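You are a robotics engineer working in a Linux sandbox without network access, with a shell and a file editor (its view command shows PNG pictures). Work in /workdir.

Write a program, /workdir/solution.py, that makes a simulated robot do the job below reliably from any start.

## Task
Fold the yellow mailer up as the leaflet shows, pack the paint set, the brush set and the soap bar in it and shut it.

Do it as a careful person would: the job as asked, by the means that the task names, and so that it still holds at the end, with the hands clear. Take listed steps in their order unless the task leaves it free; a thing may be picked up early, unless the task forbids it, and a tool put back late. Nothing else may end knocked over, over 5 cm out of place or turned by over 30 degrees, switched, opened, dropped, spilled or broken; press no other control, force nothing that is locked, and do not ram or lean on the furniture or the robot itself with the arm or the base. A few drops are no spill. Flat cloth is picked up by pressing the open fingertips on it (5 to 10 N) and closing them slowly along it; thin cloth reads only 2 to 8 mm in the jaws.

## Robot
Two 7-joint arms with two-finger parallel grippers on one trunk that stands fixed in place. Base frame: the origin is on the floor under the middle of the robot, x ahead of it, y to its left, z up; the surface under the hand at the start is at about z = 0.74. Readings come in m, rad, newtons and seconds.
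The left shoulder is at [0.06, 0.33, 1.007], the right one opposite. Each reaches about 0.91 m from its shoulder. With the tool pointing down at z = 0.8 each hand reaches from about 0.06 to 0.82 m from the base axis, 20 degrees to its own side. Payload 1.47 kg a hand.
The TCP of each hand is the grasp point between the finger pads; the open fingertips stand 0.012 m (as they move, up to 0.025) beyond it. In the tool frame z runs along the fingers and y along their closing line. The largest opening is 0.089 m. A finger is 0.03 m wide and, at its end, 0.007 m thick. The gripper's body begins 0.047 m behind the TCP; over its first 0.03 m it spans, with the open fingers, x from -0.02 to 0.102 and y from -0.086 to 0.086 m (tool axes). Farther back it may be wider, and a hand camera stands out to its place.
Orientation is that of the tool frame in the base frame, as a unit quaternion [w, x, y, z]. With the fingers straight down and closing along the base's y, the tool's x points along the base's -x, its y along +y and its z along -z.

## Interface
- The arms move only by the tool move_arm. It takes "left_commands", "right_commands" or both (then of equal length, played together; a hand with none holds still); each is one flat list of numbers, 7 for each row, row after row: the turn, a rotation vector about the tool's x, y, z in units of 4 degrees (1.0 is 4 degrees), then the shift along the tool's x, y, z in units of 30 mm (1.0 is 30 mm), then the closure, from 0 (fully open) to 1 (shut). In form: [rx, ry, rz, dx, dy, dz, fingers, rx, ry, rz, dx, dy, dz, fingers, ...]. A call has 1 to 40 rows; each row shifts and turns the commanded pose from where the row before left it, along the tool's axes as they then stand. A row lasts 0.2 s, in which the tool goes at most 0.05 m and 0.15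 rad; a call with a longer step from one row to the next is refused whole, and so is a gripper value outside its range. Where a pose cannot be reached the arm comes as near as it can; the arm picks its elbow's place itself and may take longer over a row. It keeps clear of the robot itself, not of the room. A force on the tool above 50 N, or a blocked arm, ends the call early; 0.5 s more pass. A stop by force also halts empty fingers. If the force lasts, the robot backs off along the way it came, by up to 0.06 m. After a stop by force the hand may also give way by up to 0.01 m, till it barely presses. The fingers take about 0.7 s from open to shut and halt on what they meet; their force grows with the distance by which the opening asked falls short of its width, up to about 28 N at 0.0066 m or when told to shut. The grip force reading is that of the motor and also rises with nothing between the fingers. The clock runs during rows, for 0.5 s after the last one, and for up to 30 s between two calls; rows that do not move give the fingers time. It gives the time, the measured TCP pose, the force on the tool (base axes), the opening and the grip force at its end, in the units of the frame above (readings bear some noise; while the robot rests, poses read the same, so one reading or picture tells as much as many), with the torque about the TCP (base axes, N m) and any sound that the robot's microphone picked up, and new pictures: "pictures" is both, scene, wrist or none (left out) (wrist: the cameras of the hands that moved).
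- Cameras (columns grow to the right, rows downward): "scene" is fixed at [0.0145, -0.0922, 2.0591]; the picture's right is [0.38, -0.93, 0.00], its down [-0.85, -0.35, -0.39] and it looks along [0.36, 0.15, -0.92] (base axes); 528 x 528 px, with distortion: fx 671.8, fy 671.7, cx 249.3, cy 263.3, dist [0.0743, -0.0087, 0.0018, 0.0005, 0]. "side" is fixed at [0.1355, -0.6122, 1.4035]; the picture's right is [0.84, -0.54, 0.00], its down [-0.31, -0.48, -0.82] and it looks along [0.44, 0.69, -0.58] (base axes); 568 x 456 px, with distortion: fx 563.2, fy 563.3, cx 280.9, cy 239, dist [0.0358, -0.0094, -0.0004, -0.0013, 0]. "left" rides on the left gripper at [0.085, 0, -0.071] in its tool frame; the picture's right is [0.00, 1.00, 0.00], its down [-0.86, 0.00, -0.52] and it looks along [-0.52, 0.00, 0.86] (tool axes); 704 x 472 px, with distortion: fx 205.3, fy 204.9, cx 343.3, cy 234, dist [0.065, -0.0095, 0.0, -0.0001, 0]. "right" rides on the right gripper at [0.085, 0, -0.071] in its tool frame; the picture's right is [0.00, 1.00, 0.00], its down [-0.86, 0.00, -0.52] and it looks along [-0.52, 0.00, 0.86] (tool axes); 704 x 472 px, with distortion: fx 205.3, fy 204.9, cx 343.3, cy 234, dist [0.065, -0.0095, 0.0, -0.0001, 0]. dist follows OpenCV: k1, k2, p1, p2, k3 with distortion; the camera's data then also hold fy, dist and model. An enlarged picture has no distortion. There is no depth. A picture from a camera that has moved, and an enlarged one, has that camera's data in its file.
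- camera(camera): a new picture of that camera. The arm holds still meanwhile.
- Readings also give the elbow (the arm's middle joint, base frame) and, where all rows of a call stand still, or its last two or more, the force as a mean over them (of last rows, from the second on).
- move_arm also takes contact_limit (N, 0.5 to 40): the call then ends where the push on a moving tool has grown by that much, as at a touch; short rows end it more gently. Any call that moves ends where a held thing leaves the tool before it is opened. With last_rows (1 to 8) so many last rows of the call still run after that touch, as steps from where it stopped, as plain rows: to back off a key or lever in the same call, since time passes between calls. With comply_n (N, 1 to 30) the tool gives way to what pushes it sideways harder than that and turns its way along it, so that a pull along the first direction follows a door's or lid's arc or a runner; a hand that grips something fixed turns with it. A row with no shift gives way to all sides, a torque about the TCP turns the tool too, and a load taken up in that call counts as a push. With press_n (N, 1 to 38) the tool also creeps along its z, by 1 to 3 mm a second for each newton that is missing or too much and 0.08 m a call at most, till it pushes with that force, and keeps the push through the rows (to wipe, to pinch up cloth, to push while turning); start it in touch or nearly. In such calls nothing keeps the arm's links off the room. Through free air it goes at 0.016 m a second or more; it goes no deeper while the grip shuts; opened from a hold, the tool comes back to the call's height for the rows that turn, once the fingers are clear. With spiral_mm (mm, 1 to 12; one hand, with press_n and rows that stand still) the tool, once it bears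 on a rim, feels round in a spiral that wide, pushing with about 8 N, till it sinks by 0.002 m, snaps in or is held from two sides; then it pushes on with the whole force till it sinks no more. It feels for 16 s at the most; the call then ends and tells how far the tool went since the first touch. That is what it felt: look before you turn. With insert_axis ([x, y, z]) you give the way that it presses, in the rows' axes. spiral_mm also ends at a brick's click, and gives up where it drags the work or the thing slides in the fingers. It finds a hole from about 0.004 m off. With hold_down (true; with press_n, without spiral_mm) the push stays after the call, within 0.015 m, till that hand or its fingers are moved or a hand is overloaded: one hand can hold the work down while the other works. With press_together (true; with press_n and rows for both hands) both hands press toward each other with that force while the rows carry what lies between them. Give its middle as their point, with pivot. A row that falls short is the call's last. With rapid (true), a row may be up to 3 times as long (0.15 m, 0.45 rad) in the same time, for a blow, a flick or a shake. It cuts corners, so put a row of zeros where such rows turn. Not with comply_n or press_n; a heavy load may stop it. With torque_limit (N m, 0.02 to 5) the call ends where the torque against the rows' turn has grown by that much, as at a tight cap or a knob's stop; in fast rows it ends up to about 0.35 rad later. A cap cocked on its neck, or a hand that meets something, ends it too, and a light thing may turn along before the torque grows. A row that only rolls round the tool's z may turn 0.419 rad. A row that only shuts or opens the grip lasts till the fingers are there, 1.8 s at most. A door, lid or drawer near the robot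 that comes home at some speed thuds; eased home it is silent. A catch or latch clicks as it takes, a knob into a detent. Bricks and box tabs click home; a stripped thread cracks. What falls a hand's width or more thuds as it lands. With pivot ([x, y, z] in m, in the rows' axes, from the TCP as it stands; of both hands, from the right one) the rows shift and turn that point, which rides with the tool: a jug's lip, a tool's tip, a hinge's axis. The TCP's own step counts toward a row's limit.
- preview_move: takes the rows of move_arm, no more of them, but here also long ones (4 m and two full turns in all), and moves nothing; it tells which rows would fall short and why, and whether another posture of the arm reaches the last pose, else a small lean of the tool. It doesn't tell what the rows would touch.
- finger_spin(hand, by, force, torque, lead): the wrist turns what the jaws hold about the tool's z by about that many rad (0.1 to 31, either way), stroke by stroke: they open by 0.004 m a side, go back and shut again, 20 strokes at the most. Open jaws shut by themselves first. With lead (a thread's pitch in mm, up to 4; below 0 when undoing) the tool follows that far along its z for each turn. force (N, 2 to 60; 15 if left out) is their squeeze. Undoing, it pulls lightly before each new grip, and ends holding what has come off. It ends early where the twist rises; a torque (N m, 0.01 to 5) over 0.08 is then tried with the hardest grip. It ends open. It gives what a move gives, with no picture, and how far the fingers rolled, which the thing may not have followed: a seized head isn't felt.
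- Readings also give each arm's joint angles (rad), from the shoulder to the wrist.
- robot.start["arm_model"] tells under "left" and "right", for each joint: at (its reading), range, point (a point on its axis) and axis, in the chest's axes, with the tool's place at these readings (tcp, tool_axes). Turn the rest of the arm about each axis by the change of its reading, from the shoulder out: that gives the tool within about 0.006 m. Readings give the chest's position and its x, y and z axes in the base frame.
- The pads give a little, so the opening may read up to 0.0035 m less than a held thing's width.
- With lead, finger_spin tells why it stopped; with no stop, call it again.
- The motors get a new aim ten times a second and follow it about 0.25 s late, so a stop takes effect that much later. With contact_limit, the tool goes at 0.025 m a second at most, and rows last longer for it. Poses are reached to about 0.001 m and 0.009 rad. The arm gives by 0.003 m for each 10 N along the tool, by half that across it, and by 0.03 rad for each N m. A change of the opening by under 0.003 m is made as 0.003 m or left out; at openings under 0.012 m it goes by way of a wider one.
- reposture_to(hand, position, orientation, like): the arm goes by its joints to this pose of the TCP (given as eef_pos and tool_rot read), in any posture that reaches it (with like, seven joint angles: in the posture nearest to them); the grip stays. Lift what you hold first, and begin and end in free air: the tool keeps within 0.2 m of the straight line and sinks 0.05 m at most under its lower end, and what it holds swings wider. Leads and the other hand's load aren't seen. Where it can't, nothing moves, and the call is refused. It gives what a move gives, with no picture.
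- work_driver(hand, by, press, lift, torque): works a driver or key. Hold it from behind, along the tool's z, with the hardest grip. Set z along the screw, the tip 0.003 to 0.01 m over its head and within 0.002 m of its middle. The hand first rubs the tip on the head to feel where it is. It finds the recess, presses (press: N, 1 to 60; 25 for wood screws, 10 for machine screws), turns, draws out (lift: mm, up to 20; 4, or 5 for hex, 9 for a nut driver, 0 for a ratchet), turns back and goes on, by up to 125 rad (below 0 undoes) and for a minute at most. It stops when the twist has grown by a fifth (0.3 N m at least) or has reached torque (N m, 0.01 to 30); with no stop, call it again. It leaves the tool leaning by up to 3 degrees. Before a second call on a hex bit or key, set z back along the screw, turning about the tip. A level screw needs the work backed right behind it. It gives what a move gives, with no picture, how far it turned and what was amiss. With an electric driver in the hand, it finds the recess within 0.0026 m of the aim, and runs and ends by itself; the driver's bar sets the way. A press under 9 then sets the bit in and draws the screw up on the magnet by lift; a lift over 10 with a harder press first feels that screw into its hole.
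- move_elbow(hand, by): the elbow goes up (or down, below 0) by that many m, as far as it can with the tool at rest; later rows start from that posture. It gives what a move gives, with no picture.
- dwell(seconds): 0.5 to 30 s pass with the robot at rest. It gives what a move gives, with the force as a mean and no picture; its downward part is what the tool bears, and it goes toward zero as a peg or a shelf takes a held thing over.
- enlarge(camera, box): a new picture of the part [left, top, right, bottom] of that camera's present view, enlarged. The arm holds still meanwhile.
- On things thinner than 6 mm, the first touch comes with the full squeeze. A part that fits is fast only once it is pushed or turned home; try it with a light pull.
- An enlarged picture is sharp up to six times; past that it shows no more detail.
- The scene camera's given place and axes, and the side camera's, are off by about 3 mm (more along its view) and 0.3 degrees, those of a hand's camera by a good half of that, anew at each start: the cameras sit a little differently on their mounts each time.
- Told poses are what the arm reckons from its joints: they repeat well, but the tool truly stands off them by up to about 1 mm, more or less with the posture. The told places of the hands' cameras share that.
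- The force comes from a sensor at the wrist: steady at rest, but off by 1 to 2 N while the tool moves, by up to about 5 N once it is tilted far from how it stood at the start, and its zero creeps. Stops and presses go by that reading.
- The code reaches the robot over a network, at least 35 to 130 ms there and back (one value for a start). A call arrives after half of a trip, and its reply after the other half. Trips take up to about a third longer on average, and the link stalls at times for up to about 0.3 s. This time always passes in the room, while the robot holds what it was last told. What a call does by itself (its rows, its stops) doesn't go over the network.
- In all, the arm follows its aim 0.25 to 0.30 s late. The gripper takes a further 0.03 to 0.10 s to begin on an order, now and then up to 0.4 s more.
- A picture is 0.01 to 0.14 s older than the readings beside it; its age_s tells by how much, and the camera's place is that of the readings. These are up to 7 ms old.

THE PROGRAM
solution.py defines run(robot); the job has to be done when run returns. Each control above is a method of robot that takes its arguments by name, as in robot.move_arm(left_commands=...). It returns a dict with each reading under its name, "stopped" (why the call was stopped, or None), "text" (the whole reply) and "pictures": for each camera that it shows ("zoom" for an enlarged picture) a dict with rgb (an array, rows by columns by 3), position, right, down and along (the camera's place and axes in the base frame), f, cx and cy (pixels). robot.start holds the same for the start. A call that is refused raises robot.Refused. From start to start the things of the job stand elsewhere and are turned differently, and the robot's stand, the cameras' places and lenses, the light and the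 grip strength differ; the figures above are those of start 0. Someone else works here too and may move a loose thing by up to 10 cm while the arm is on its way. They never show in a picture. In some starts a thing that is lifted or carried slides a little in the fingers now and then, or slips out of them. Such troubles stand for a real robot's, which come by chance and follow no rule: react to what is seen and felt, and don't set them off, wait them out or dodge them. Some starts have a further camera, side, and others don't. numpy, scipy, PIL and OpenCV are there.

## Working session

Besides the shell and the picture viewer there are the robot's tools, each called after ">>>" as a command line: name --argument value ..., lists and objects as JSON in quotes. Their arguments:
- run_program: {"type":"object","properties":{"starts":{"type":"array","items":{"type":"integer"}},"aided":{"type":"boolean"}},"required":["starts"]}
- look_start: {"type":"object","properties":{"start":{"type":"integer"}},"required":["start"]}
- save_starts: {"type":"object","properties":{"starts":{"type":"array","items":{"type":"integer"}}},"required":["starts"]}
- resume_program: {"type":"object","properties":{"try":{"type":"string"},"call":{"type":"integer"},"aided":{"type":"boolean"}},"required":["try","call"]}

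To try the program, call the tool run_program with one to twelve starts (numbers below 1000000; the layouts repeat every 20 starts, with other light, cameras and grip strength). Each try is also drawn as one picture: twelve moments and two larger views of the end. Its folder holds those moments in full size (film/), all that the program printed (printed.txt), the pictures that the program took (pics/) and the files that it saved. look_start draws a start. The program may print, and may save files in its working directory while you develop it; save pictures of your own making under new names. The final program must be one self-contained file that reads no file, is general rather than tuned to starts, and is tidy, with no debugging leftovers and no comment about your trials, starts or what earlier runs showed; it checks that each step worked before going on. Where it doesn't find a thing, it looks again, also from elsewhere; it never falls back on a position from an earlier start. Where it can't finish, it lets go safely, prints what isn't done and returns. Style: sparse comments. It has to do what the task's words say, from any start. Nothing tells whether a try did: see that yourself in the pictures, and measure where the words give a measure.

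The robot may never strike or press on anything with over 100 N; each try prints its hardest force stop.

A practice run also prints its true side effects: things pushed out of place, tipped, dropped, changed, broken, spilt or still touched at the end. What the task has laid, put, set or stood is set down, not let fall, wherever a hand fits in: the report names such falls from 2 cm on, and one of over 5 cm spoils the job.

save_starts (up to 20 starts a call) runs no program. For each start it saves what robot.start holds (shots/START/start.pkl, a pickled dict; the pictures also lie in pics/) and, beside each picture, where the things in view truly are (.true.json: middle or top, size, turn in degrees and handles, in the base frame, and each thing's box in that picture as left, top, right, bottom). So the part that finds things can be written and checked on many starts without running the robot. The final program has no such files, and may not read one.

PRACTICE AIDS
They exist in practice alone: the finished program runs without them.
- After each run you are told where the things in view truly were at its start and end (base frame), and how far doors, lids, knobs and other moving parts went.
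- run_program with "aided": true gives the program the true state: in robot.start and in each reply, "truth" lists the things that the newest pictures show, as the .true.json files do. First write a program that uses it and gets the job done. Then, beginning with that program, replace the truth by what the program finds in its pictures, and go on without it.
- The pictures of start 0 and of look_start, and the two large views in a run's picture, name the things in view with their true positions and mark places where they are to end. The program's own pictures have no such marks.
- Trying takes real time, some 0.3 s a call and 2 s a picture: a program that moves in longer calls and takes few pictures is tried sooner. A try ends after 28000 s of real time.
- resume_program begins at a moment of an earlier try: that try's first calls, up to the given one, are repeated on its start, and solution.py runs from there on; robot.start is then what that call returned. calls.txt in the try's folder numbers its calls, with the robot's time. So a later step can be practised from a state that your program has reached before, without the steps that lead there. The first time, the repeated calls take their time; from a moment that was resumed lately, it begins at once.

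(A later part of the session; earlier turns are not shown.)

>>> resume_program --try "060_start25" --call 213 --aided true

```text
start 25: the program ran to its end; ended at 470 s after 16 calls; force stops 0; side effects: kit box left front ear is still touched; kit box left back ear is still touched; kit box right inner is still touched; kit box left dust is still touched; picture: runs/062_start25/film.png
truly, at the start (base frame, m): yellow mailer middle [0.525, -0.076, 0.741], turned -88.0 degrees; paint set middle [0.626, 0.279, 0.749], turned -51.0 degrees; yellow mailer inside top [0.529, -0.076, 0.743], turned -88.0 degrees; brush set middle [0.714, -0.3, 0.748], turned -80.0 degrees; soap bar middle [0.684, 0.174, 0.749], turned -9.0 degrees; yellow mailer right front ear middle [0.438, -0.197, 0.741], turned to -0.0 degrees (shut 90.0, open 0.0); yellow mailer right wall top middle [0.532, -0.236, 0.741], turned to 0.0 degrees (shut 90.0, open 0.0); yellow mailer right outer wall middle [0.53, -0.201, 0.741], turned to 0.0 degrees (shut 90.0, open 0.0); yellow mailer right inner wall middle [0.533, -0.27, 0.741], turned to 0.0 degrees (shut 90.0, open 0.0); yellow mailer front wall middle [0.432, -0.08, 0.741], turned to 0.0 degrees (shut 90.0, open 0.0); yellow mailer right back ear middle [0.621, -0.189, 0.741], turned to 0.0 degrees (shut 90.0, open 0.0); yellow mailer left inner wall middle [0.517, 0.118, 0.741], turned to 0.0 degrees (shut 90.0, open 0.0); yellow mailer left wall top middle [0.518, 0.084, 0.741], turned to 0.0 degrees (shut 90.0, open 0.0); yellow mailer left front ear middle [0.428, 0.037, 0.741], turned to -0.0 degrees (shut 90.0, open 0.0); yellow mailer back wall middle [0.618, -0.072, 0.741], turned to -0.0 degrees (shut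 90.0, open 0.0); yellow mailer left outer wall middle [0.519, 0.049, 0.741], turned to 0.0 degrees (shut 90.0, open 0.0)
truly, at the end (base frame, m): yellow mailer middle [0.522, -0.001, 0.741], turned -90.0 degrees; paint set middle [0.521, 0.506, 0.749], turned 0.0 degrees; yellow mailer inside top [0.526, -0.001, 0.743], turned -90.0 degrees; brush set middle [0.522, -0.41, 0.748], turned 0.0 degrees; soap bar middle [0.522, 0.411, 0.749], turned 0.0 degrees; yellow mailer right outer wall middle [0.522, -0.094, 0.773], turned to 89.7 degrees (shut 90.0, open 0.0); yellow mailer right inner wall middle [0.522, -0.087, 0.774], turned to 97.5 degrees (shut 90.0, open 0.0); yellow mailer right front ear middle [0.489, -0.091, 0.771], turned to 89.6 degrees (shut 90.0, open 0.0); yellow mailer right wall top middle [0.522, -0.091, 0.805], turned to 82.3 degrees (shut 90.0, open 0.0); yellow mailer right back ear middle [0.556, -0.091, 0.771], turned to 89.6 degrees (shut 90.0, open 0.0); yellow mailer left back ear middle [0.555, 0.092, 0.771], turned to 84.4 degrees (shut 90.0, open 0.0); yellow mailer left front ear middle [0.488, 0.092, 0.771], turned to 83.3 degrees (shut 90.0, open 0.0); yellow mailer left outer wall middle [0.521, 0.124, 0.742], turned to 0.5 degrees (shut 90.0, open 0.0); yellow mailer left lid wing middle [0.587, 0.105, 0.865], turned to -0.7 degrees (shut 90.0, open 0.0); yellow mailer left wall top middle [0.521, 0.159, 0.742], turned to -0.0 degrees (shut 90.0, open 0.0); yellow mailer front wall middle [0.461, -0.001, 0.773], turned to 91.2 degrees (shut 90.0, open 0.0)
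truly, parts that move: yellow mailer right front ear turns from 90 (shut) to 0 (open) degrees: -0 at the start, -0 to 101.6 on the way, 89.6 at the end; yellow mailer right wall top turns from 90 (shut) to 0 (open) degrees: 0 at the start, 0 to 98 on the way, 82.3 at the end; yellow mailer right outer wall turns from 90 (shut) to 0 (open) degrees: 0 at the start, 0 to 92.5 on the way, 89.7 at the end; yellow mailer right inner wall turns from 90 (shut) to 0 (open) degrees: 0 at the start, 0 to 110.5 on the way, 97.5 at the end; yellow mailer front wall turns from 90 (shut) to 0 (open) degrees: 0 at the start, 0 to 91.3 on the way, 91.2 at the end; yellow mailer right back ear turns from 90 (shut) to 0 (open) degrees: 0 at the start, 0 to 102.6 on the way, 89.6 at the end; yellow mailer left inner wall turns from 90 (shut) to 0 (open) degrees: 0 at the start, 0 to 0 on the way, 0 at the end; yellow mailer left wall top turns from 90 (shut) to 0 (open) degrees: 0 at the start, 0 to 0 on the way, -0 at the end
== done
```

```bash
cd /workdir && dev/log 062 | cut -c1-240
```

```text
#### runs/062_start25
   dwelt #216 r [ -6.3 -78.4  27.1] g40.5 F[0.  1.6 1.2] l [ 2.1 93.1 47.1] g28.3 F[-0.1  0.   8.4] [521.  -1.   0.] front:90.8 lbe:84.7 lfe:83.8 rbe:89.5 rfe:89.5 ri:43.1 ro:88.6 rt:97.5 TAB v45.9 z15.2
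   pinched #220 r [ -5.8 -90.2   9.2] g9.2 F[ 0.4 -0.5  2.6] l [ 1.6 93.2 46.7] g28.1 F[-0.6  0.3  8.4] [521.  -1.   0.] front:91.3 lbe:85.0 lfe:84.0 rbe:89.6 rfe:89.6 ri:110.5 ro:90.0 rt:69.5 TAB v86.4 z3.0
   eased #223 r [ -5.6 -93.    8.9] g14.5 F[ 0.4  1.2 -0.2] l [ 1.7 93.1 46.9] g28.3 F[-0.4  0.2  8.6] [521.  -1.   0.] front:91.2 lbe:84.9 lfe:83.9 rbe:89.6 rfe:89.6 ri:102.8 ro:89.8 rt:77.5 TAB v86.5 z2.0
 #224 SOUND heard: click, click
   swept #226 r [ -5.8 -93.3   3.8] g15.2 F[-0.4  0.6  0.3] l [ 1.9 93.3 46.9] g28.3 F[-0.7 -0.3  8.4] [521.  -1.   0.] front:91.2 lbe:84.7 lfe:83.6 rbe:89.6 rfe:89.6 ri:99.9 ro:89.7 rt:80.1 TAB v86.1 z1.7
   swept #229 r [ -5.9 -92.1   4.4] g14.0 F[-0.6  1.5  0.8] l [ 2.  93.6 46.9] g28.3 F[-0.6 -0.1  8.3] [522.  -1.   0.] front:91.2 lbe:84.4 lfe:83.3 rbe:89.6 rfe:89.6 ri:97.5 ro:89.7 rt:82.3 TAB v85.8 z1.5
== done
```

```bash
cd /workdir && wc -l src/*.py && cat mk
```

```text
  284 src/core.py
   98 src/dev.py
  156 src/fold.py
  565 src/job.py
   26 src/main.py
  306 src/sight.py
 1435 total
#!/bin/bash
cd /workdir; cat src/core.py src/fold.py src/sight.py src/job.py src/main.py src/dev.py - > solution.py; python3 -m py_compile solution.py
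```

```bash
cd /workdir && cat src/core.py src/fold.py
```

```text
import re
from contextlib import suppress

import cv2
import numpy as np
from scipy.spatial import cKDTree
from scipy.spatial.transform import Rotation

# Lengths are in mm and angles in degrees; the origin lies on the table top, under the base frame's z axis.
TABLE = np.array([0.0, 0.0, 0.74])
OPEN = 88.7
CARD = 2.6
HIGH = 265
REACH = 700
X, Y, Z = np.eye(3)
DOWN = np.diag([-1.0, 1.0, -1.0])
SIDE = {"left": 1, "right": -1}
SHOULDER = {hand: np.array([60.0, 330 * k, 267]) for hand, k in SIDE.items()}
REST = [0.1, -0.3, -0.5, 2.3, 0.4, 1.4, 1.1]
OTHER = {"left": "right", "right": "left"}


class Trouble(Exception):
    pass


class OutOfReach(Trouble):
    pass


def vec(*a):
    return np.array(a, float)


def unit(v):
    return v / np.linalg.norm(v)


def sin(a):
    return np.sin(np.radians(a))


def cos(a):
    return np.cos(np.radians(a))


def bearing(v):
    return np.degrees(np.arctan2(v[1], v[0]))


def wrap(a, period=360):
    return (a + period / 2) % period - period / 2


def turn(axis, angle):
    return Rotation.from_rotvec(unit(axis) * np.radians(angle)).as_matrix()


def steps(a, b, size):
    return np.linspace(a, b, max(1, int(np.ceil(abs(b - a) / size))) + 1)[1:]


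def aim(along, camera):
    """Tool axes with the fingers pointing along one direction and the camera toward another."""
    z = unit(along)
    x = unit(camera - z * (camera @ z))
    return np.column_stack([x, np.cross(z, x), z])


def swing(along):
    axis = np.cross(-Z, along)
    size = np.linalg.norm(axis)
    return turn(axis, np.degrees(np.arctan2(size, -along[2]))) if size > 1e-9 else np.eye(3)


def finger_reach(gap):
    return np.sqrt(55 ** 2 - (max(gap, 0) / 2 - 8.9) ** 2) - 30


class Pose:
    """A frame; for a hand, the point between its fingertips and the opening."""

    def __init__(self, p, R=np.eye(3), gap=None):
        self.p, self.R, self.gap = np.array(p, float), R, gap

    def __matmul__(self, other):
        if isinstance(other, Pose):
            return Pose(self.p + self.R @ other.p, self.R @ other.R, other.gap)
        return np.asarray(other, float) @ self.R.T + self.p

    def inverse(self):
        return Pose(-self.R.T @ self.p, self.R.T)

    def moved(self, by):
        return Pose(self.p + by, self.R, self.gap)

    def back(self, by):
        return self.moved(-by * self.R[:, 2])

    def opened(self, gap):
        return Pose(self.p, self.R, gap)

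    def tcp(self):
        return self.p - self.R[:, 2] * finger_reach(self.gap)

    @property
    def heading(self):
        return bearing(self.R[:, 0])


def about(point, axis, angle):
    R = turn(axis, angle)
    return Pose(point - R @ point, R)


def flat(x, y, heading):
    return Pose([x, y, 0], turn(Z, heading))


def between(a, b, part):
    return flat(*(a.p + (b.p - a.p) * part)[:2], a.heading + wrap(b.heading - a.heading) * part)


def apart(a, b):
    """How far two places differ, a degree counting as 2 mm."""
    return np.linalg.norm((a.p - b.p)[:2]) + 2 * abs(wrap(a.heading - b.heading))


def resting(hand):
    out = SIDE[hand] * Y
    return Pose(vec(400, 0, HIGH) + out * 370, aim(-Z - out * 0.7, out), OPEN)


def wrist_from_shoulder(hand, pose):
    return pose.back(271).p - SHOULDER[hand]


def within_reach(hand, pose):
    """The pose, drawn in toward the shoulder at the same height if the arm would be stretched."""
    arm = wrist_from_shoulder(hand, pose)
    level = arm * (1, 1, 0)
    return pose.moved(-unit(level) * max(0, np.linalg.norm(level) - np.sqrt(max(0, REACH ** 2 - arm[2] ** 2))))


def need(condition, otherwise):
    if not condition:
        raise Trouble(otherwise)


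class Arms:
    def __init__(self, robot):
        self.robot = robot
        self.last = dict(robot.start)
        self.aimed = {h: self.pose(h) for h in SIDE}
        self.holding = set()
        self.clicks = 0

    def pose(self, hand):
        w, x, y, z = self.last[hand + "_tool_rot"]
        R = Rotation.from_quat([x, y, z, w]).as_matrix()
        gap = min(self.gap(hand), OPEN)
        return Pose((self.last[hand + "_eef_pos"] - TABLE) * 1e3 + R[:, 2] * finger_reach(gap), R, gap)

    def gap(self, hand):
        return self.last[hand + "_finger_gap"] * 1e3

    def force(self, hand):
        return np.array(self.last[hand + "_ft_force"])

    def call(self, name, **arguments):
        try:
            reply = getattr(self.robot, name)(**arguments)
        except self.robot.Refused as refusal:
            raise Trouble(str(refusal))
        self.last.update(reply)
        self.clicks += sum(line.count("click") for line in reply["text"].splitlines() if line.startswith("heard"))
        return reply

    def go(self, speed=200, spin=40, rest=0, options=None, **paths):
        """Runs the hands through lists of poses together; returns why it was stopped, if it was."""
        paths = {h: p if isinstance(p, list) else [p] for h, p in paths.items()}
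        trail = {h: [self.aimed[h]] for h in paths}
        for i in range(max(map(len, paths.values()))):
            legs, count = {}, 1
            for h, path in paths.items():
                a, b = trail[h][-1], path[min(i, len(path) - 1)]
                b = b.opened(a.gap) if b.gap is None else b
                legs[h] = a, b, Rotation.from_matrix(a.R.T @ b.R).as_rotvec()
                angle = np.linalg.norm(legs[h][2])
                way = np.linalg.norm(b.tcp() - a.tcp())
                count = max(count, int(np.ceil(max(way / speed, np.degrees(angle) / spin) * 5 - 1e-6)))
            for h, (a, b, rv) in legs.items():
                for t in np.arange(1, count + 1) / count:
                    R = a.R @ Rotation.from_rotvec(rv * t).as_matrix()
                    trail[h].append(Pose(a.p + (b.p - a.p) * t, R, a.gap + (b.gap - a.gap) * t))
        for poses in trail.values():
            poses += poses[-1:] * rest
        done, total = 0, len(poses) - 1
        while done < total:
            part = {h: [self.aimed[h]] + t[done + 1:done + 41] for h, t in trail.items()}
            rows = {h + "_commands": [x for a, b in zip(t, t[1:]) for x in self.row(a, b)] for h, t in part.items()}
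            reply = self.call("move_arm", **rows, **(options or {}))
            stopped = reply["stopped"]
            for h, t in part.items():
                self.aimed[h] = t[-1]
            self.log(paths, stopped)
            for h, t in part.items():
                if not stopped and h + " hand out of reach" in reply["text"] and self.strayed(h):
                    self.aimed[h] = self.pose(h).opened(t[-1].gap)
                    raise OutOfReach(f"the {h} hand fell short")
            if not stopped:
                done += 40
                continue
            for h in part:
                self.aimed[h] = self.pose(h)
            lost = re.search(r"row (\d+) \((\w+) hand\): the held thing left", stopped)
            if not lost and options and "contact_limit" in options and "passed its limit" not in stopped:
                return stopped
            if not lost or lost[2] in self.holding:
                raise Trouble(stopped)
            # Resting fingers that come off the card also count as a lost hold.
            done += int(lost[1]) - 1
            for h, t in trail.items():
                t[done] = self.aimed[h]
        return None

    def strayed(self, hand, by=4):
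        aimed, pose = self.aimed[hand], self.pose(hand)
        angle = np.degrees(Rotation.from_matrix(aimed.R.T @ pose.R).magnitude())
        return max(np.linalg.norm(aimed.tcp() - pose.tcp()), 2 * angle) > by + np.linalg.norm(self.force(hand)) / 2

    def log(self, hands, stopped):
        pass

    @staticmethod
    def row(a, b):
        rv = np.degrees(Rotation.from_matrix(a.R.T @ b.R).as_rotvec()) / 4
        shift = a.R.T @ (b.tcp() - a.tcp()) / 30
        return [float(x) for x in (*rv, *shift, np.clip(1 - b.gap / OPEN, 0, 1))]

    @staticmethod
    def roll_of(hand, pose, wrist=0.0):
        """The roll about the fingers, counted so that the last joint is near the given angle."""
        roll = bearing(-(swing(pose.R[:, 2]).T @ pose.R)[:, 0])
        middle = bearing(wrist_from_shoulder(hand, pose)) + (178 + np.degrees(wrist)) * SIDE[hand]
        return middle + wrap(roll - middle)

    def route(self, hand, goal, height):
        """Poses up to a safe height, over to above the goal and down to it."""
        a = self.aimed[hand]
        goal = goal.opened(a.gap) if goal.gap is None else goal
        p, q = (vec(*t.p[:2], max(t.p[2], height)) for t in (a, goal))
        r0, r1 = self.roll_of(hand, a, self.last[hand + "_joint angles"][6]), self.roll_of(hand, goal)
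        path = [Pose(p, a.R, a.gap)]
        for t in steps(0, 1, 1 / (1 + abs(r1 - r0) // 45)):
            R = swing(unit(a.R[:, 2] * (1 - t) + goal.R[:, 2] * t)) @ turn(Z, r0 + (r1 - r0) * t) @ DOWN
            path.append(Pose(p + (q - p) * t, R, a.gap + (goal.gap - a.gap) * t))
        return [within_reach(hand, pose) for pose in path] + [goal]

    def travel(self, hand, goal, height=HIGH):
        if self.strayed(hand, 3):
            self.aimed[hand] = self.pose(hand).opened(self.aimed[hand].gap)
        try:
            self.go(speed=240, spin=42, **{hand: self.route(hand, goal, height)})
        except OutOfReach:
            self.unwind(hand)
            self.go(speed=240, spin=42, **{hand: self.route(hand, goal, HIGH)})

    def unwind(self, hand):
        """Brings the arm to its resting posture by its joints."""
        pose = self.aimed[hand]
        if abs(pose.p[1]) < 300:
            with suppress(OutOfReach):
                self.go(**{hand: pose.moved(Z * max(0, HIGH + 60 - pose.p[2]))})
        self.reposture(hand, resting(hand), REST)

    def reposture(self, hand, goal, like):
        goal = goal.opened(self.aimed[hand].gap)
        x, y, z, w = Rotation.from_matrix(goal.R).as_quat().tolist()
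        self.call("reposture_to", hand=hand, position=(goal.tcp() / 1e3 + TABLE).tolist(), orientation=[w, x, y, z], like=like)
        self.aimed[hand] = goal

    def dwell(self, seconds):
        self.call("dwell", seconds=seconds)


FRONT = vec(-61.5, 0, CARD / 2)
BACK = vec(61.5, 0, CARD / 2)


def front_grip(angle, v, height=33, lean=0, gap=0, side=-1):
    """A hand astride the front wall, in the mailer's frame."""
    up = -X * cos(angle) + Z * sin(angle)
    return Pose(FRONT + up * height + Y * v, aim(-up * cos(lean) - side * Y * sin(lean), side * Y), gap)


def drag_spots(quarter):
    """Two points far apart on the blank, for the left and the right hand, after so many quarter turns."""
    spots = [(270, 0, 0), (-90, 0, 0)] if quarter % 2 else [(10, 190, 0), (10, -190, 0)]
    return dict(zip(SIDE, np.array(spots if quarter % 4 < 2 else spots[::-1], float)))


def drag_touch(point):
    """Shut fingertips on a point of the blank, in the table's frame."""
    R = aim(X * np.clip((point[0] - 480) / 600, -0.25, 0.4) - Z, X)
    return Pose([*point[:2], CARD + leading(R, Z)], R, 0)


def blank_hold():
    return Pose([25, 40, CARD], aim(-Z - X * 0.2, X), 70)


def scoop(angle, push):
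    """The right hand's lower finger under the rim of the front wall, which overhangs the table."""
    R, gap = front_grip(65, 0).R, 88 - angle * 0.9
    rim = FRONT + 63 * (Z * sin(angle) - X * cos(angle)) - Y * 42
    return Pose(rim + R[:, 2] * 24 + (X * sin(65) + Z * cos(65)) * (gap / 2 + push), R, gap)


def hung(angle):
    """The front crease is lifted and the tuck flap stays on the table."""
    return about(FRONT, Y, angle).moved(Z * 362.5 * sin(angle))


def back_grip(angle, gap=0):
    """The left hand astride the back wall's corner, over the ear, in the mailer's frame."""
    up = X * cos(angle) + Z * sin(angle)
    return Pose(BACK + up * 57 + Y * 77, aim(-Y * cos(11) - up * sin(11), up), gap)


def pitched(angle):
    return about(vec(-61.5, 0, 0), -Y, angle)


def leading(R, toward):
    """How far the corner of the shut fingertips stands out in a direction."""
    return np.abs(toward @ R[:, :2]) @ [16, 7]


def ear_push(side, end, angle, wall=80):
    """Shut fingertips against an ear's outer face; end is -1 at the front wall and 1 at the back wall."""
    up = end * X * cos(wall) + Z * sin(wall)
    inward = -end * X * sin(wall) + Z * cos(wall)
    along = side * Y * cos(angle) + inward * sin(angle)
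    outer = side * Y * sin(angle) - inward * cos(angle)
    R = aim(-Z - side * Y * 0.8 + X * max(end, 0) * min(angle + 20, 120) / 300, side * Y)
    touch = vec(end * 61.5, side * 90.3, CARD / 2) + up * 17 + along * 45
    return Pose(touch + outer * (leading(R, outer) + CARD / 2), R, 0)


def side_wall(hand, *angles):
    return {f"{hand} {part}": angle for part, angle in zip(("outer", "top", "inner"), angles)}


def side_locked(hand):
    return {**side_wall(hand, 90, 90, 90), "front": 89, "back": 89, hand + " front ear": 90, hand + " back ear": 90}


def side_sprung(hand):
    return side_wall(hand, 50, 45, 66)


def floor_hold(side):
    return Pose([-7, 37 * side, CARD], aim(-Z - side * Y * 0.17, side * Y), 30)


def side_jaws(side, inner, lean, gap):
    """Jaws across a side wall; inner is the inner finger's tip, as (outward, up) from the floor's crease."""
    out = side * Y
    across = out * cos(lean) - Z * sin(lean)
    tip = vec(-6, 93 * side, CARD / 2) + out * inner[0] + Z * inner[1]
    return Pose(tip + across * gap / 2, aim(-out * sin(lean) - Z * cos(lean), -X), gap)


def side_raise(side, angle):
    lean = np.interp(angle, [20, 90], [50, 45])
    return side_jaws(side, (113 * cos(angle) + 7 * sin(angle), 113 * sin(angle) - 7 * cos(angle)), lean, 0)


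def side_roll(side, angle):
    lean = np.interp(angle, [60, 90, 120, 150, 175], [45, 30, 15, 5, 0])
    off = CARD / 2 + 7 * max(0, cos(angle + lean))
    inner = (-7 * sin(angle / 2) - 46 * sin(angle) + off * cos(angle), 63 + 7 * cos(angle / 2) + 46 * cos(angle) + off * sin(angle))
    outer = np.interp(angle, [60, 90, 150, 175], [10, 6, 5, 1.5])
    return side_jaws(side, inner, lean, max(0, outer - inner[0]) / cos(lean))


def ear_press(side, part):
    return Pose([5 - 5 * part, 95 * side, 68 - 16 * part], aim(-Z, side * Y), 58 - 30 * part)


def side_pinch(side, gap, lean, height=8):
    """The outer finger lies against the outer wall and the inner one bears on the inner wall's foot."""
    return side_jaws(side, (min(2 - gap - 40 * sin(lean), -3.3 - gap / 2), height + gap * sin(lean)), lean, gap)


LID = vec(61.5, 0, 63 + CARD / 2)


def lid_frame(angle):
    """x runs from the lid's hinge to its front, z out of its outer face; the angle is 0 upright and 90 shut."""
    along = Z * cos(angle) - X * sin(angle)
    return Pose(LID, np.column_stack([along, -Y, np.cross(along, -Y)]))


def wing_grip(side, fold, lid, gap=0):
    frame = lid_frame(lid)
    along, outer = frame.R[:, 0], frame.R[:, 2]
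    out = side * Y * cos(fold) - outer * sin(fold)
    return Pose(LID + side * Y * 82.7 + along * 85 + out * 28, aim(-along * cos(11) - out * sin(11), -out), gap)


def tuck_frame(lid, fold):
    return Pose(lid_frame(lid) @ vec(119.5, 0, 0), lid_frame(lid + fold).R)


def tuck_grip(lid, fold, gap=0):
    return tuck_frame(lid, fold) @ Pose([32, -60, 0], aim(Y, -X), gap)


def tuck_jaws(lid, fold):
    """One fingertip on the lid and the other on the tuck flap."""
    back = lid_frame(lid) @ vec(86, -48, CARD / 2)
    front = tuck_frame(lid, fold) @ vec(38, -48, CARD / 2)
    return Pose((back + front) / 2, aim(np.cross(back - front, -Y), -Y), np.linalg.norm(back - front))


def tuck_reach(lid):
    """The same jaws on their way down, the front fingertip over the tuck flap."""
    tip = lambda a: tuck_frame(a, 55) @ vec(38, 0, 0)
    return tuck_jaws(55, 55).moved(tip(lid) - tip(55))


def lid_push(lid):
    across = turn(Y, np.interp(lid, [68, 85], [-30, -8])) @ X
    return Pose(lid_frame(lid) @ vec(86, -48, CARD / 2) - across * 33, aim(np.cross(across, -Y), -Y), 66)


def rim_hold(side):
    return Pose([0, 104 * side, 62], aim(-Z - side * Y * 0.33, side * Y), OPEN)
```

```bash
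cd /workdir && sed -n 1,300p src/job.py
```

```text
class Worker(Arms):
    """Moves and looks, with poses given in the mailer's frame."""

    def __init__(self, robot):
        super().__init__(robot)
        self.sight = Sight()
        self.box, self.loose, self.views = None, {}, []
        self.folds = dict.fromkeys(self.sight.mailer.panels, 0)

    def shoot(self, names=CAMERAS):
        return [self.sight.view(name, self.call("camera", camera=name)["pictures"][name]) for name in names]

    def expect(self, folds, spread=12):
        self.folds.update(folds)
        self.loose.update(dict.fromkeys(folds, spread))

    def look(self, options=({},)):
        """Finds the mailer; the options are other ways in which it may be folded."""
        self.views = self.shoot()
        loose = {**self.loose, **{name: 8 for folds in options for name in folds}}
        found = self.sight.follow(self.views, self.box, [{**self.folds, **folds} for folds in options], loose)
        need(found, "the mailer isn't seen as it should be")
        (self.box, self.folds), self.loose = found, {}

    def move(self, hand, path, **how):
        path = path if isinstance(path, list) else [path]
        return self.go(**{hand: [self.box @ p for p in path]}, **how)

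    def approach(self, hand, pose, by=25, height=HIGH, speed=60):
        self.travel(hand, (self.box @ pose).back(by), height)
        self.move(hand, pose, speed=speed)

    def hover(self, hand, pose, height=HIGH):
        """Goes to a pose near the loose mailer and makes sure that it still stands there."""
        for _ in range(4):
            before = self.box
            self.travel(hand, before @ pose, height)
            self.look()
            if apart(before, self.box) < 15:
                return self.move(hand, pose)
        raise Trouble("the mailer keeps moving")

    def pinch(self, hand, pose, what):
        self.move(hand, pose.opened(0), rest=4)
        need(1.5 < self.gap(hand) < 5, f"the {what} isn't in the {hand} hand")
        self.holding.add(hand)

    def leave(self, hand, by=60, gap=None):
        self.holding.discard(hand)
        if gap is not None:
            self.go(**{hand: self.aimed[hand].opened(gap)}, rest=1)
        self.go(**{hand: self.aimed[hand].back(by)}, speed=120)

    def park(self, hand):
        self.travel(hand, resting(hand))
        if np.abs(np.subtract(self.last[hand + "_joint angles"], REST)).max() > 0.5:
            self.unwind(hand)

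    def press(self, hand, force, pull=None):
        """Presses down; with pull, it also draws toward the robot with that force."""
        for _ in range(4):
            felt = self.force(hand)
            missing = vec(0 if pull is None else pull - felt[0], 0, max(0, force - felt[2]))
            if np.linalg.norm(missing) > 3:
                self.go(**{hand: self.aimed[hand].moved(-missing / (2, 2, 2.8))}, speed=20, rest=1)

    def let_go(self):
        """Frees the hands after a mishap: what is carried is set down, and the hand that holds the mailer down leaves last."""
        for hand in sorted(SIDE, key=lambda hand: (self.force(hand)[2] > 6, hand in self.holding, self.aimed[hand].p[2])):
            carrying = self.holding == {hand} and self.gap(hand) > 1.5 and self.last[hand + "_grip_force"] > 4
            self.holding.discard(hand)
            drop = self.aimed[hand].p[2] - (0 if self.gap(hand) > 20 else 40)
            with suppress(Trouble):
                if carrying and drop > 0:
                    self.go(**{hand: self.aimed[hand].moved(-Z * drop)}, speed=25, options={"contact_limit": 4})
                if self.aimed[hand].p[2] < HIGH - 20:
                    self.leave(hand, 80, min(OPEN, self.gap(hand) + 16) if self.gap(hand) > 1 else None)
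        for hand in SIDE:
            with suppress(Trouble):
                self.park(hand)

    def attempt(self, step, arguments, options):
        """Does a step; after a mishap it looks at what has become of the mailer and tries again."""
        for tries in range(7):
            try:
                if tries:
                    self.expect({name: angle for name, angle in self.folds.items() if angle > 10}, 8)
                    self.look([{}] + options)
                getattr(self, step)(*arguments)
                return True
            except Trouble as trouble:
                print(f"{step.replace('_', ' ')}: {trouble}")
                self.let_go()
        return False


class Packer(Worker):
    """Finds the table and the things to pack, and carries them."""

    def survey(self):
        first = [self.sight.view(name, self.robot.start["pictures"][name]) for name in CAMERAS]
        found = self.sight.follow(first, None, [self.folds], {})
        self.box = found[0] if found else None
        for hand in SIDE:
            self.park(hand)
        self.look()
        self.sight.correct(first, self.sight.drift)
        views = self.views + first
        self.edge = self.sight.front_edge(views)
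        need(self.edge, "the table's edge isn't seen")
        self.ground = grid((550, 0), (450, 750), 5)
        bare = np.any([view.above(view.table, self.ground) for view in views], 0) & (self.ground[..., 0] > self.edge)
        self.bare = cv2.medianBlur(bare.astype(np.uint8), 5) > 0
        self.brink = flat(max(self.edge + 82, 323), 0, 0)
        self.bench = flat(np.clip(520, self.edge + 95, self.edge + 300), 0, 0)
        self.midway = flat(min(self.bench.p[0], self.edge + 135), 0, 0)
        self.items = {name: self.sight.item(views, name) for name in ITEMS}
        for name in ITEMS:
            self.items[name] = self.items[name] or self.seek(name)

    def inside(self, place):
        return (np.abs(self.box.inverse() @ place.p)[:2] < (62, 93)).all()

    def check_items(self):
        """Takes the items' places from the last look; one that lies outside the mailer counts as not packed."""
        for name in ITEMS:
            seen = self.sight.item(self.views, name)
            if seen and (name in self.items or not self.inside(seen)):
                self.items[name] = seen

    def find(self, views, name, *where):
        seen = self.sight.item(views, name, *where)
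        newest = {view.name: view for view in self.views + views}.values()
        for other, place in self.items.items():
            if place and other != name:
                seen = seen or self.sight.piled(newest, name, other, place)
        return seen

    def seek(self, name):
        self.views = self.shoot()
        spot = self.find(self.views, name)
        for x, y in ((420, 400), (420, -400), (600, 300), (600, -300)):
            if spot is None:
                hand = "left" if y > 0 else "right"
                self.travel(hand, Pose([x, y, HIGH], aim(-Z, X), OPEN))
                spot = self.find(self.shoot(["scene", hand]), name)
                self.park(hand)
        need(spot, f"the {name} isn't seen")
        return spot

    def patch(self, *shapes):
        """The cells of the table's map that lie within the hulls of some sets of points."""
        cells = np.zeros(self.bare.shape, np.uint8)
        for points in shapes:
            corners = np.rint((points - self.ground[0, 0])[:, 1::-1] / 5).astype(np.int32)
            cv2.fillConvexPoly(cells, cv2.convexHull(corners), 1)
        return cells > 0

    def footprint(self, name, margin):
        half = vec(*ITEMS[name][:2], 0) / 2 + margin
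        return self.patch(self.items[name] @ (half * [(1, 1, 0), (1, -1, 0), (-1, -1, 0), (-1, 1, 0)]))

    def work_area(self, dragging):
        shapes = [[(place.p[0] + u, v, 0) for place in (self.midway, self.bench) for u in (-130, 190) for v in (-335, 335)]]
        if dragging:
            places = [between(self.box, self.brink, t) for t in np.linspace(0, 1, 8)] + [self.midway]
            shapes += [place @ (self.sight.mailer.points * 1.05) for place in places]
        return self.patch(*map(np.array, shapes))

    def item_grip(self, name):
        """The hand for an item, the item's frame with x toward the camera, the grip in it and a sideways lean."""
        spot, (_, width, height) = self.items[name], ITEMS[name]
        hand = "left" if spot.p[1] > 0 else "right"
        choices = []
        for place in (spot, spot @ flat(0, 0, 180)):
            twist = abs(wrap(place.heading - bearing(spot.p - SHOULDER[hand])))
            camera = place @ (X * 110)
            crowded = camera[0] > self.edge + 470 and abs(camera[1]) < 400 or self.inside(spot) and camera[0] > self.box.p[0] + 30
            for pitch in range(-30, 31, 5):
                for roll in range(-8, 9, 4):
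                    tip = max(height - 9, 3 + 16 * sin(abs(pitch)) + 45 * sin(abs(roll)))
                    grip, lean = Pose(Z * tip, turn(Y, pitch) @ aim(-Z, X), width + 24), about(Z * tip, X, roll)
                    if np.linalg.norm(wrist_from_shoulder(hand, place @ lean @ grip)) < REACH:
                        cost = abs(pitch) + 3 * abs(roll) + twist / 100 + 500 * (twist > 160) + 100 * crowded
                        choices.append((cost, len(choices), place, grip, lean))
        need(choices, f"the {name} is out of reach")
        return hand, *min(choices)[2:]

    def take(self, name):
        """Lifts an item a little; returns the hand and its grip in the item's frame."""
        width = ITEMS[name][1]
        for _ in range(5):
            hand, place, grip, lean = self.item_grip(name)
            self.travel(hand, (place @ lean @ grip).back(70))
            seen = self.find(self.shoot([hand]), name, place.p[:2], (200, 200))
            if seen is None:
                self.park(hand)
                self.items[name] = self.seek(name)
                continue
            self.items[name] = seen
            if np.linalg.norm(seen.p - place.p) > 25 or abs(wrap(seen.heading - place.heading, 180)) > 15:
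                continue
            pose = Pose(seen.p, turn(Z, place.heading + wrap(seen.heading - place.heading, 180))) @ lean @ grip
            self.go(**{hand: pose.back(28)}, speed=70)
            self.go(**{hand: pose}, speed=25, options={"contact_limit": 8})
            self.go(**{hand: self.aimed[hand].opened(width - 3)}, rest=4)
            self.go(**{hand: self.aimed[hand].moved(Z * 30)}, speed=80, rest=1)
            if self.carries(hand, name):
                self.holding.add(hand)
                return hand, grip.opened(width - 3)
            self.note("missed", hand)
            self.leave(hand, 60, grip.gap)
        raise Trouble(f"the {name} couldn't be picked up")

    def carries(self, hand, name):
        return abs(self.gap(hand) - ITEMS[name][1]) < 2 and self.last[hand + "_grip_force"] > 4

    def set_down(self, hand, name, pose):
        self.go(**{hand: pose.moved(Z * 12)}, speed=80)
        for force in (3, 6):
            self.go(**{hand: pose.moved(-Z * 3)}, speed=12, options={"contact_limit": force})
            need(self.carries(hand, name), f"the {name} has left the hand")
            if self.pose(hand).p[2] < pose.p[2] + 4:
                break
        need(self.pose(hand).p[2] < pose.p[2] + 9, f"the {name} doesn't go all the way down")
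        self.note("down " + name, hand)
        self.leave(hand, 30, ITEMS[name][1] + 6)

    def handy(self, hand):
        """The cells of the table's map on a hand's side that it reaches with ease."""
        away = np.linalg.norm((self.ground - SHOULDER[hand])[..., :2], axis=2)
        return (np.abs(away - 450) < 150) & (self.ground[..., 1] * SIDE[hand] > 0)

    def carry(self, hand, name, goal):
        """Carries an item low over the table, by a point that keeps it from passing over the others."""
        start = self.aimed[hand]
        others = [self.footprint(other, 0) for other in self.items if other != name]
        free = self.patch(self.ground[self.bare]) & ~np.any(others, 0)
        risk = np.maximum(0, ITEMS[name][0] / 2 + 25 - 5 * cv2.distanceTransform(free.astype(np.uint8), cv2.DIST_L2, 3))
        points = np.vstack([goal.p, self.ground[self.handy(hand) & self.bare & ~self.work_area(False)]]) * (1, 1, 0)
        cost = 30.0 * (np.arange(len(points)) > 0)
        for end in (start.p * (1, 1, 0), points[0]):
            cells = (np.linspace(end, points, 20) - self.ground[0, 0])[..., 1::-1] / 5
            cost += np.linalg.norm(points - end, axis=1) * (1 + View.read(risk, cells).mean(0) / 3)
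        self.note(f"via {cost.argmin()} {points[cost.argmin()]} from {start.p} to {goal.p}")
        if cost.argmin():
            self.travel(hand, Pose(points[cost.argmin()] + Z * start.p[2], start.R), 42)
        self.travel(hand, goal, 42)

    def stow(self, name, area):
        """Sets an item down beside the area where the mailer is folded."""
        length, width, _ = ITEMS[name]
        hand, grip = self.take(name)
        taken = np.any([area] + [self.footprint(other, 25) for other in self.items if other != name], 0)
        free = (self.bare | self.footprint(name, 15)) & ~taken
        room = cv2.erode(free.astype(np.uint8), np.ones((length // 5 + 8, width // 5 + 8)), borderValue=0) > 0
        room &= self.handy(hand)
        need(room.any(), f"there is no room for the {name}")
        spots = self.ground[room]
        spot = flat(*spots[np.linalg.norm(spots - self.bench.p - SIDE[hand] * Y * 410, axis=1).argmin(), :2], 0)
        self.carry(hand, name, (spot @ grip).moved(Z * 30))
        self.set_down(hand, name, spot @ grip)
        self.items[name] = spot
        self.park(hand)

    def in_the_way(self, dragging):
        area = self.work_area(dragging)
        return [name for name in self.items if (area & self.footprint(name, 5)).any()]

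    def too_far(self, name):
        return self.item_grip(name)[2].R[2, 2] > -0.999

    def clear(self, dragging=False):
        self.check_items()
        for name in self.items:
            if name in self.in_the_way(dragging) or self.too_far(name):
                self.stow(name, self.work_area(dragging))

    def pack(self, name):
        self.check_items()
        if name not in self.items:
            return
        if self.too_far(name):
            self.stow(name, self.work_area(False))
        hand, grip = self.take(name)
        side = SIDE[hand]
        u, v, z, heading = {"soap bar": (-8, -20, 0, 180), "paint set": (0, 18, 0, 180), "brush set": (-14, 0, 18, 90 * side)}[name]
        start = self.box.inverse() @ self.aimed[hand]
        if self.inside(self.aimed[hand]):
            heading = start.heading + wrap(heading - start.heading, 180)
        place = flat(u, v, heading).moved(Z * (CARD + z))
        R = (place @ grip).R
        if not self.inside(self.aimed[hand]):
            self.move(hand, Pose([start.p[0], side * max(start.p[1] * side, 290), 42], start.R))
            self.carry(hand, name, self.box @ Pose([-20, 280 * side, 45], aim(-Z, side * Y)))
            self.hover(hand, Pose([-20, 215 * side, 45], R), 45)
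            grip = self.grip_seen(hand, name, grip)
            self.move(hand, [Pose([-20, 190 * side, 90], R), Pose([u - 10, v, 90], R), (place @ grip).moved(Z * (68 - z))], speed=120)
```

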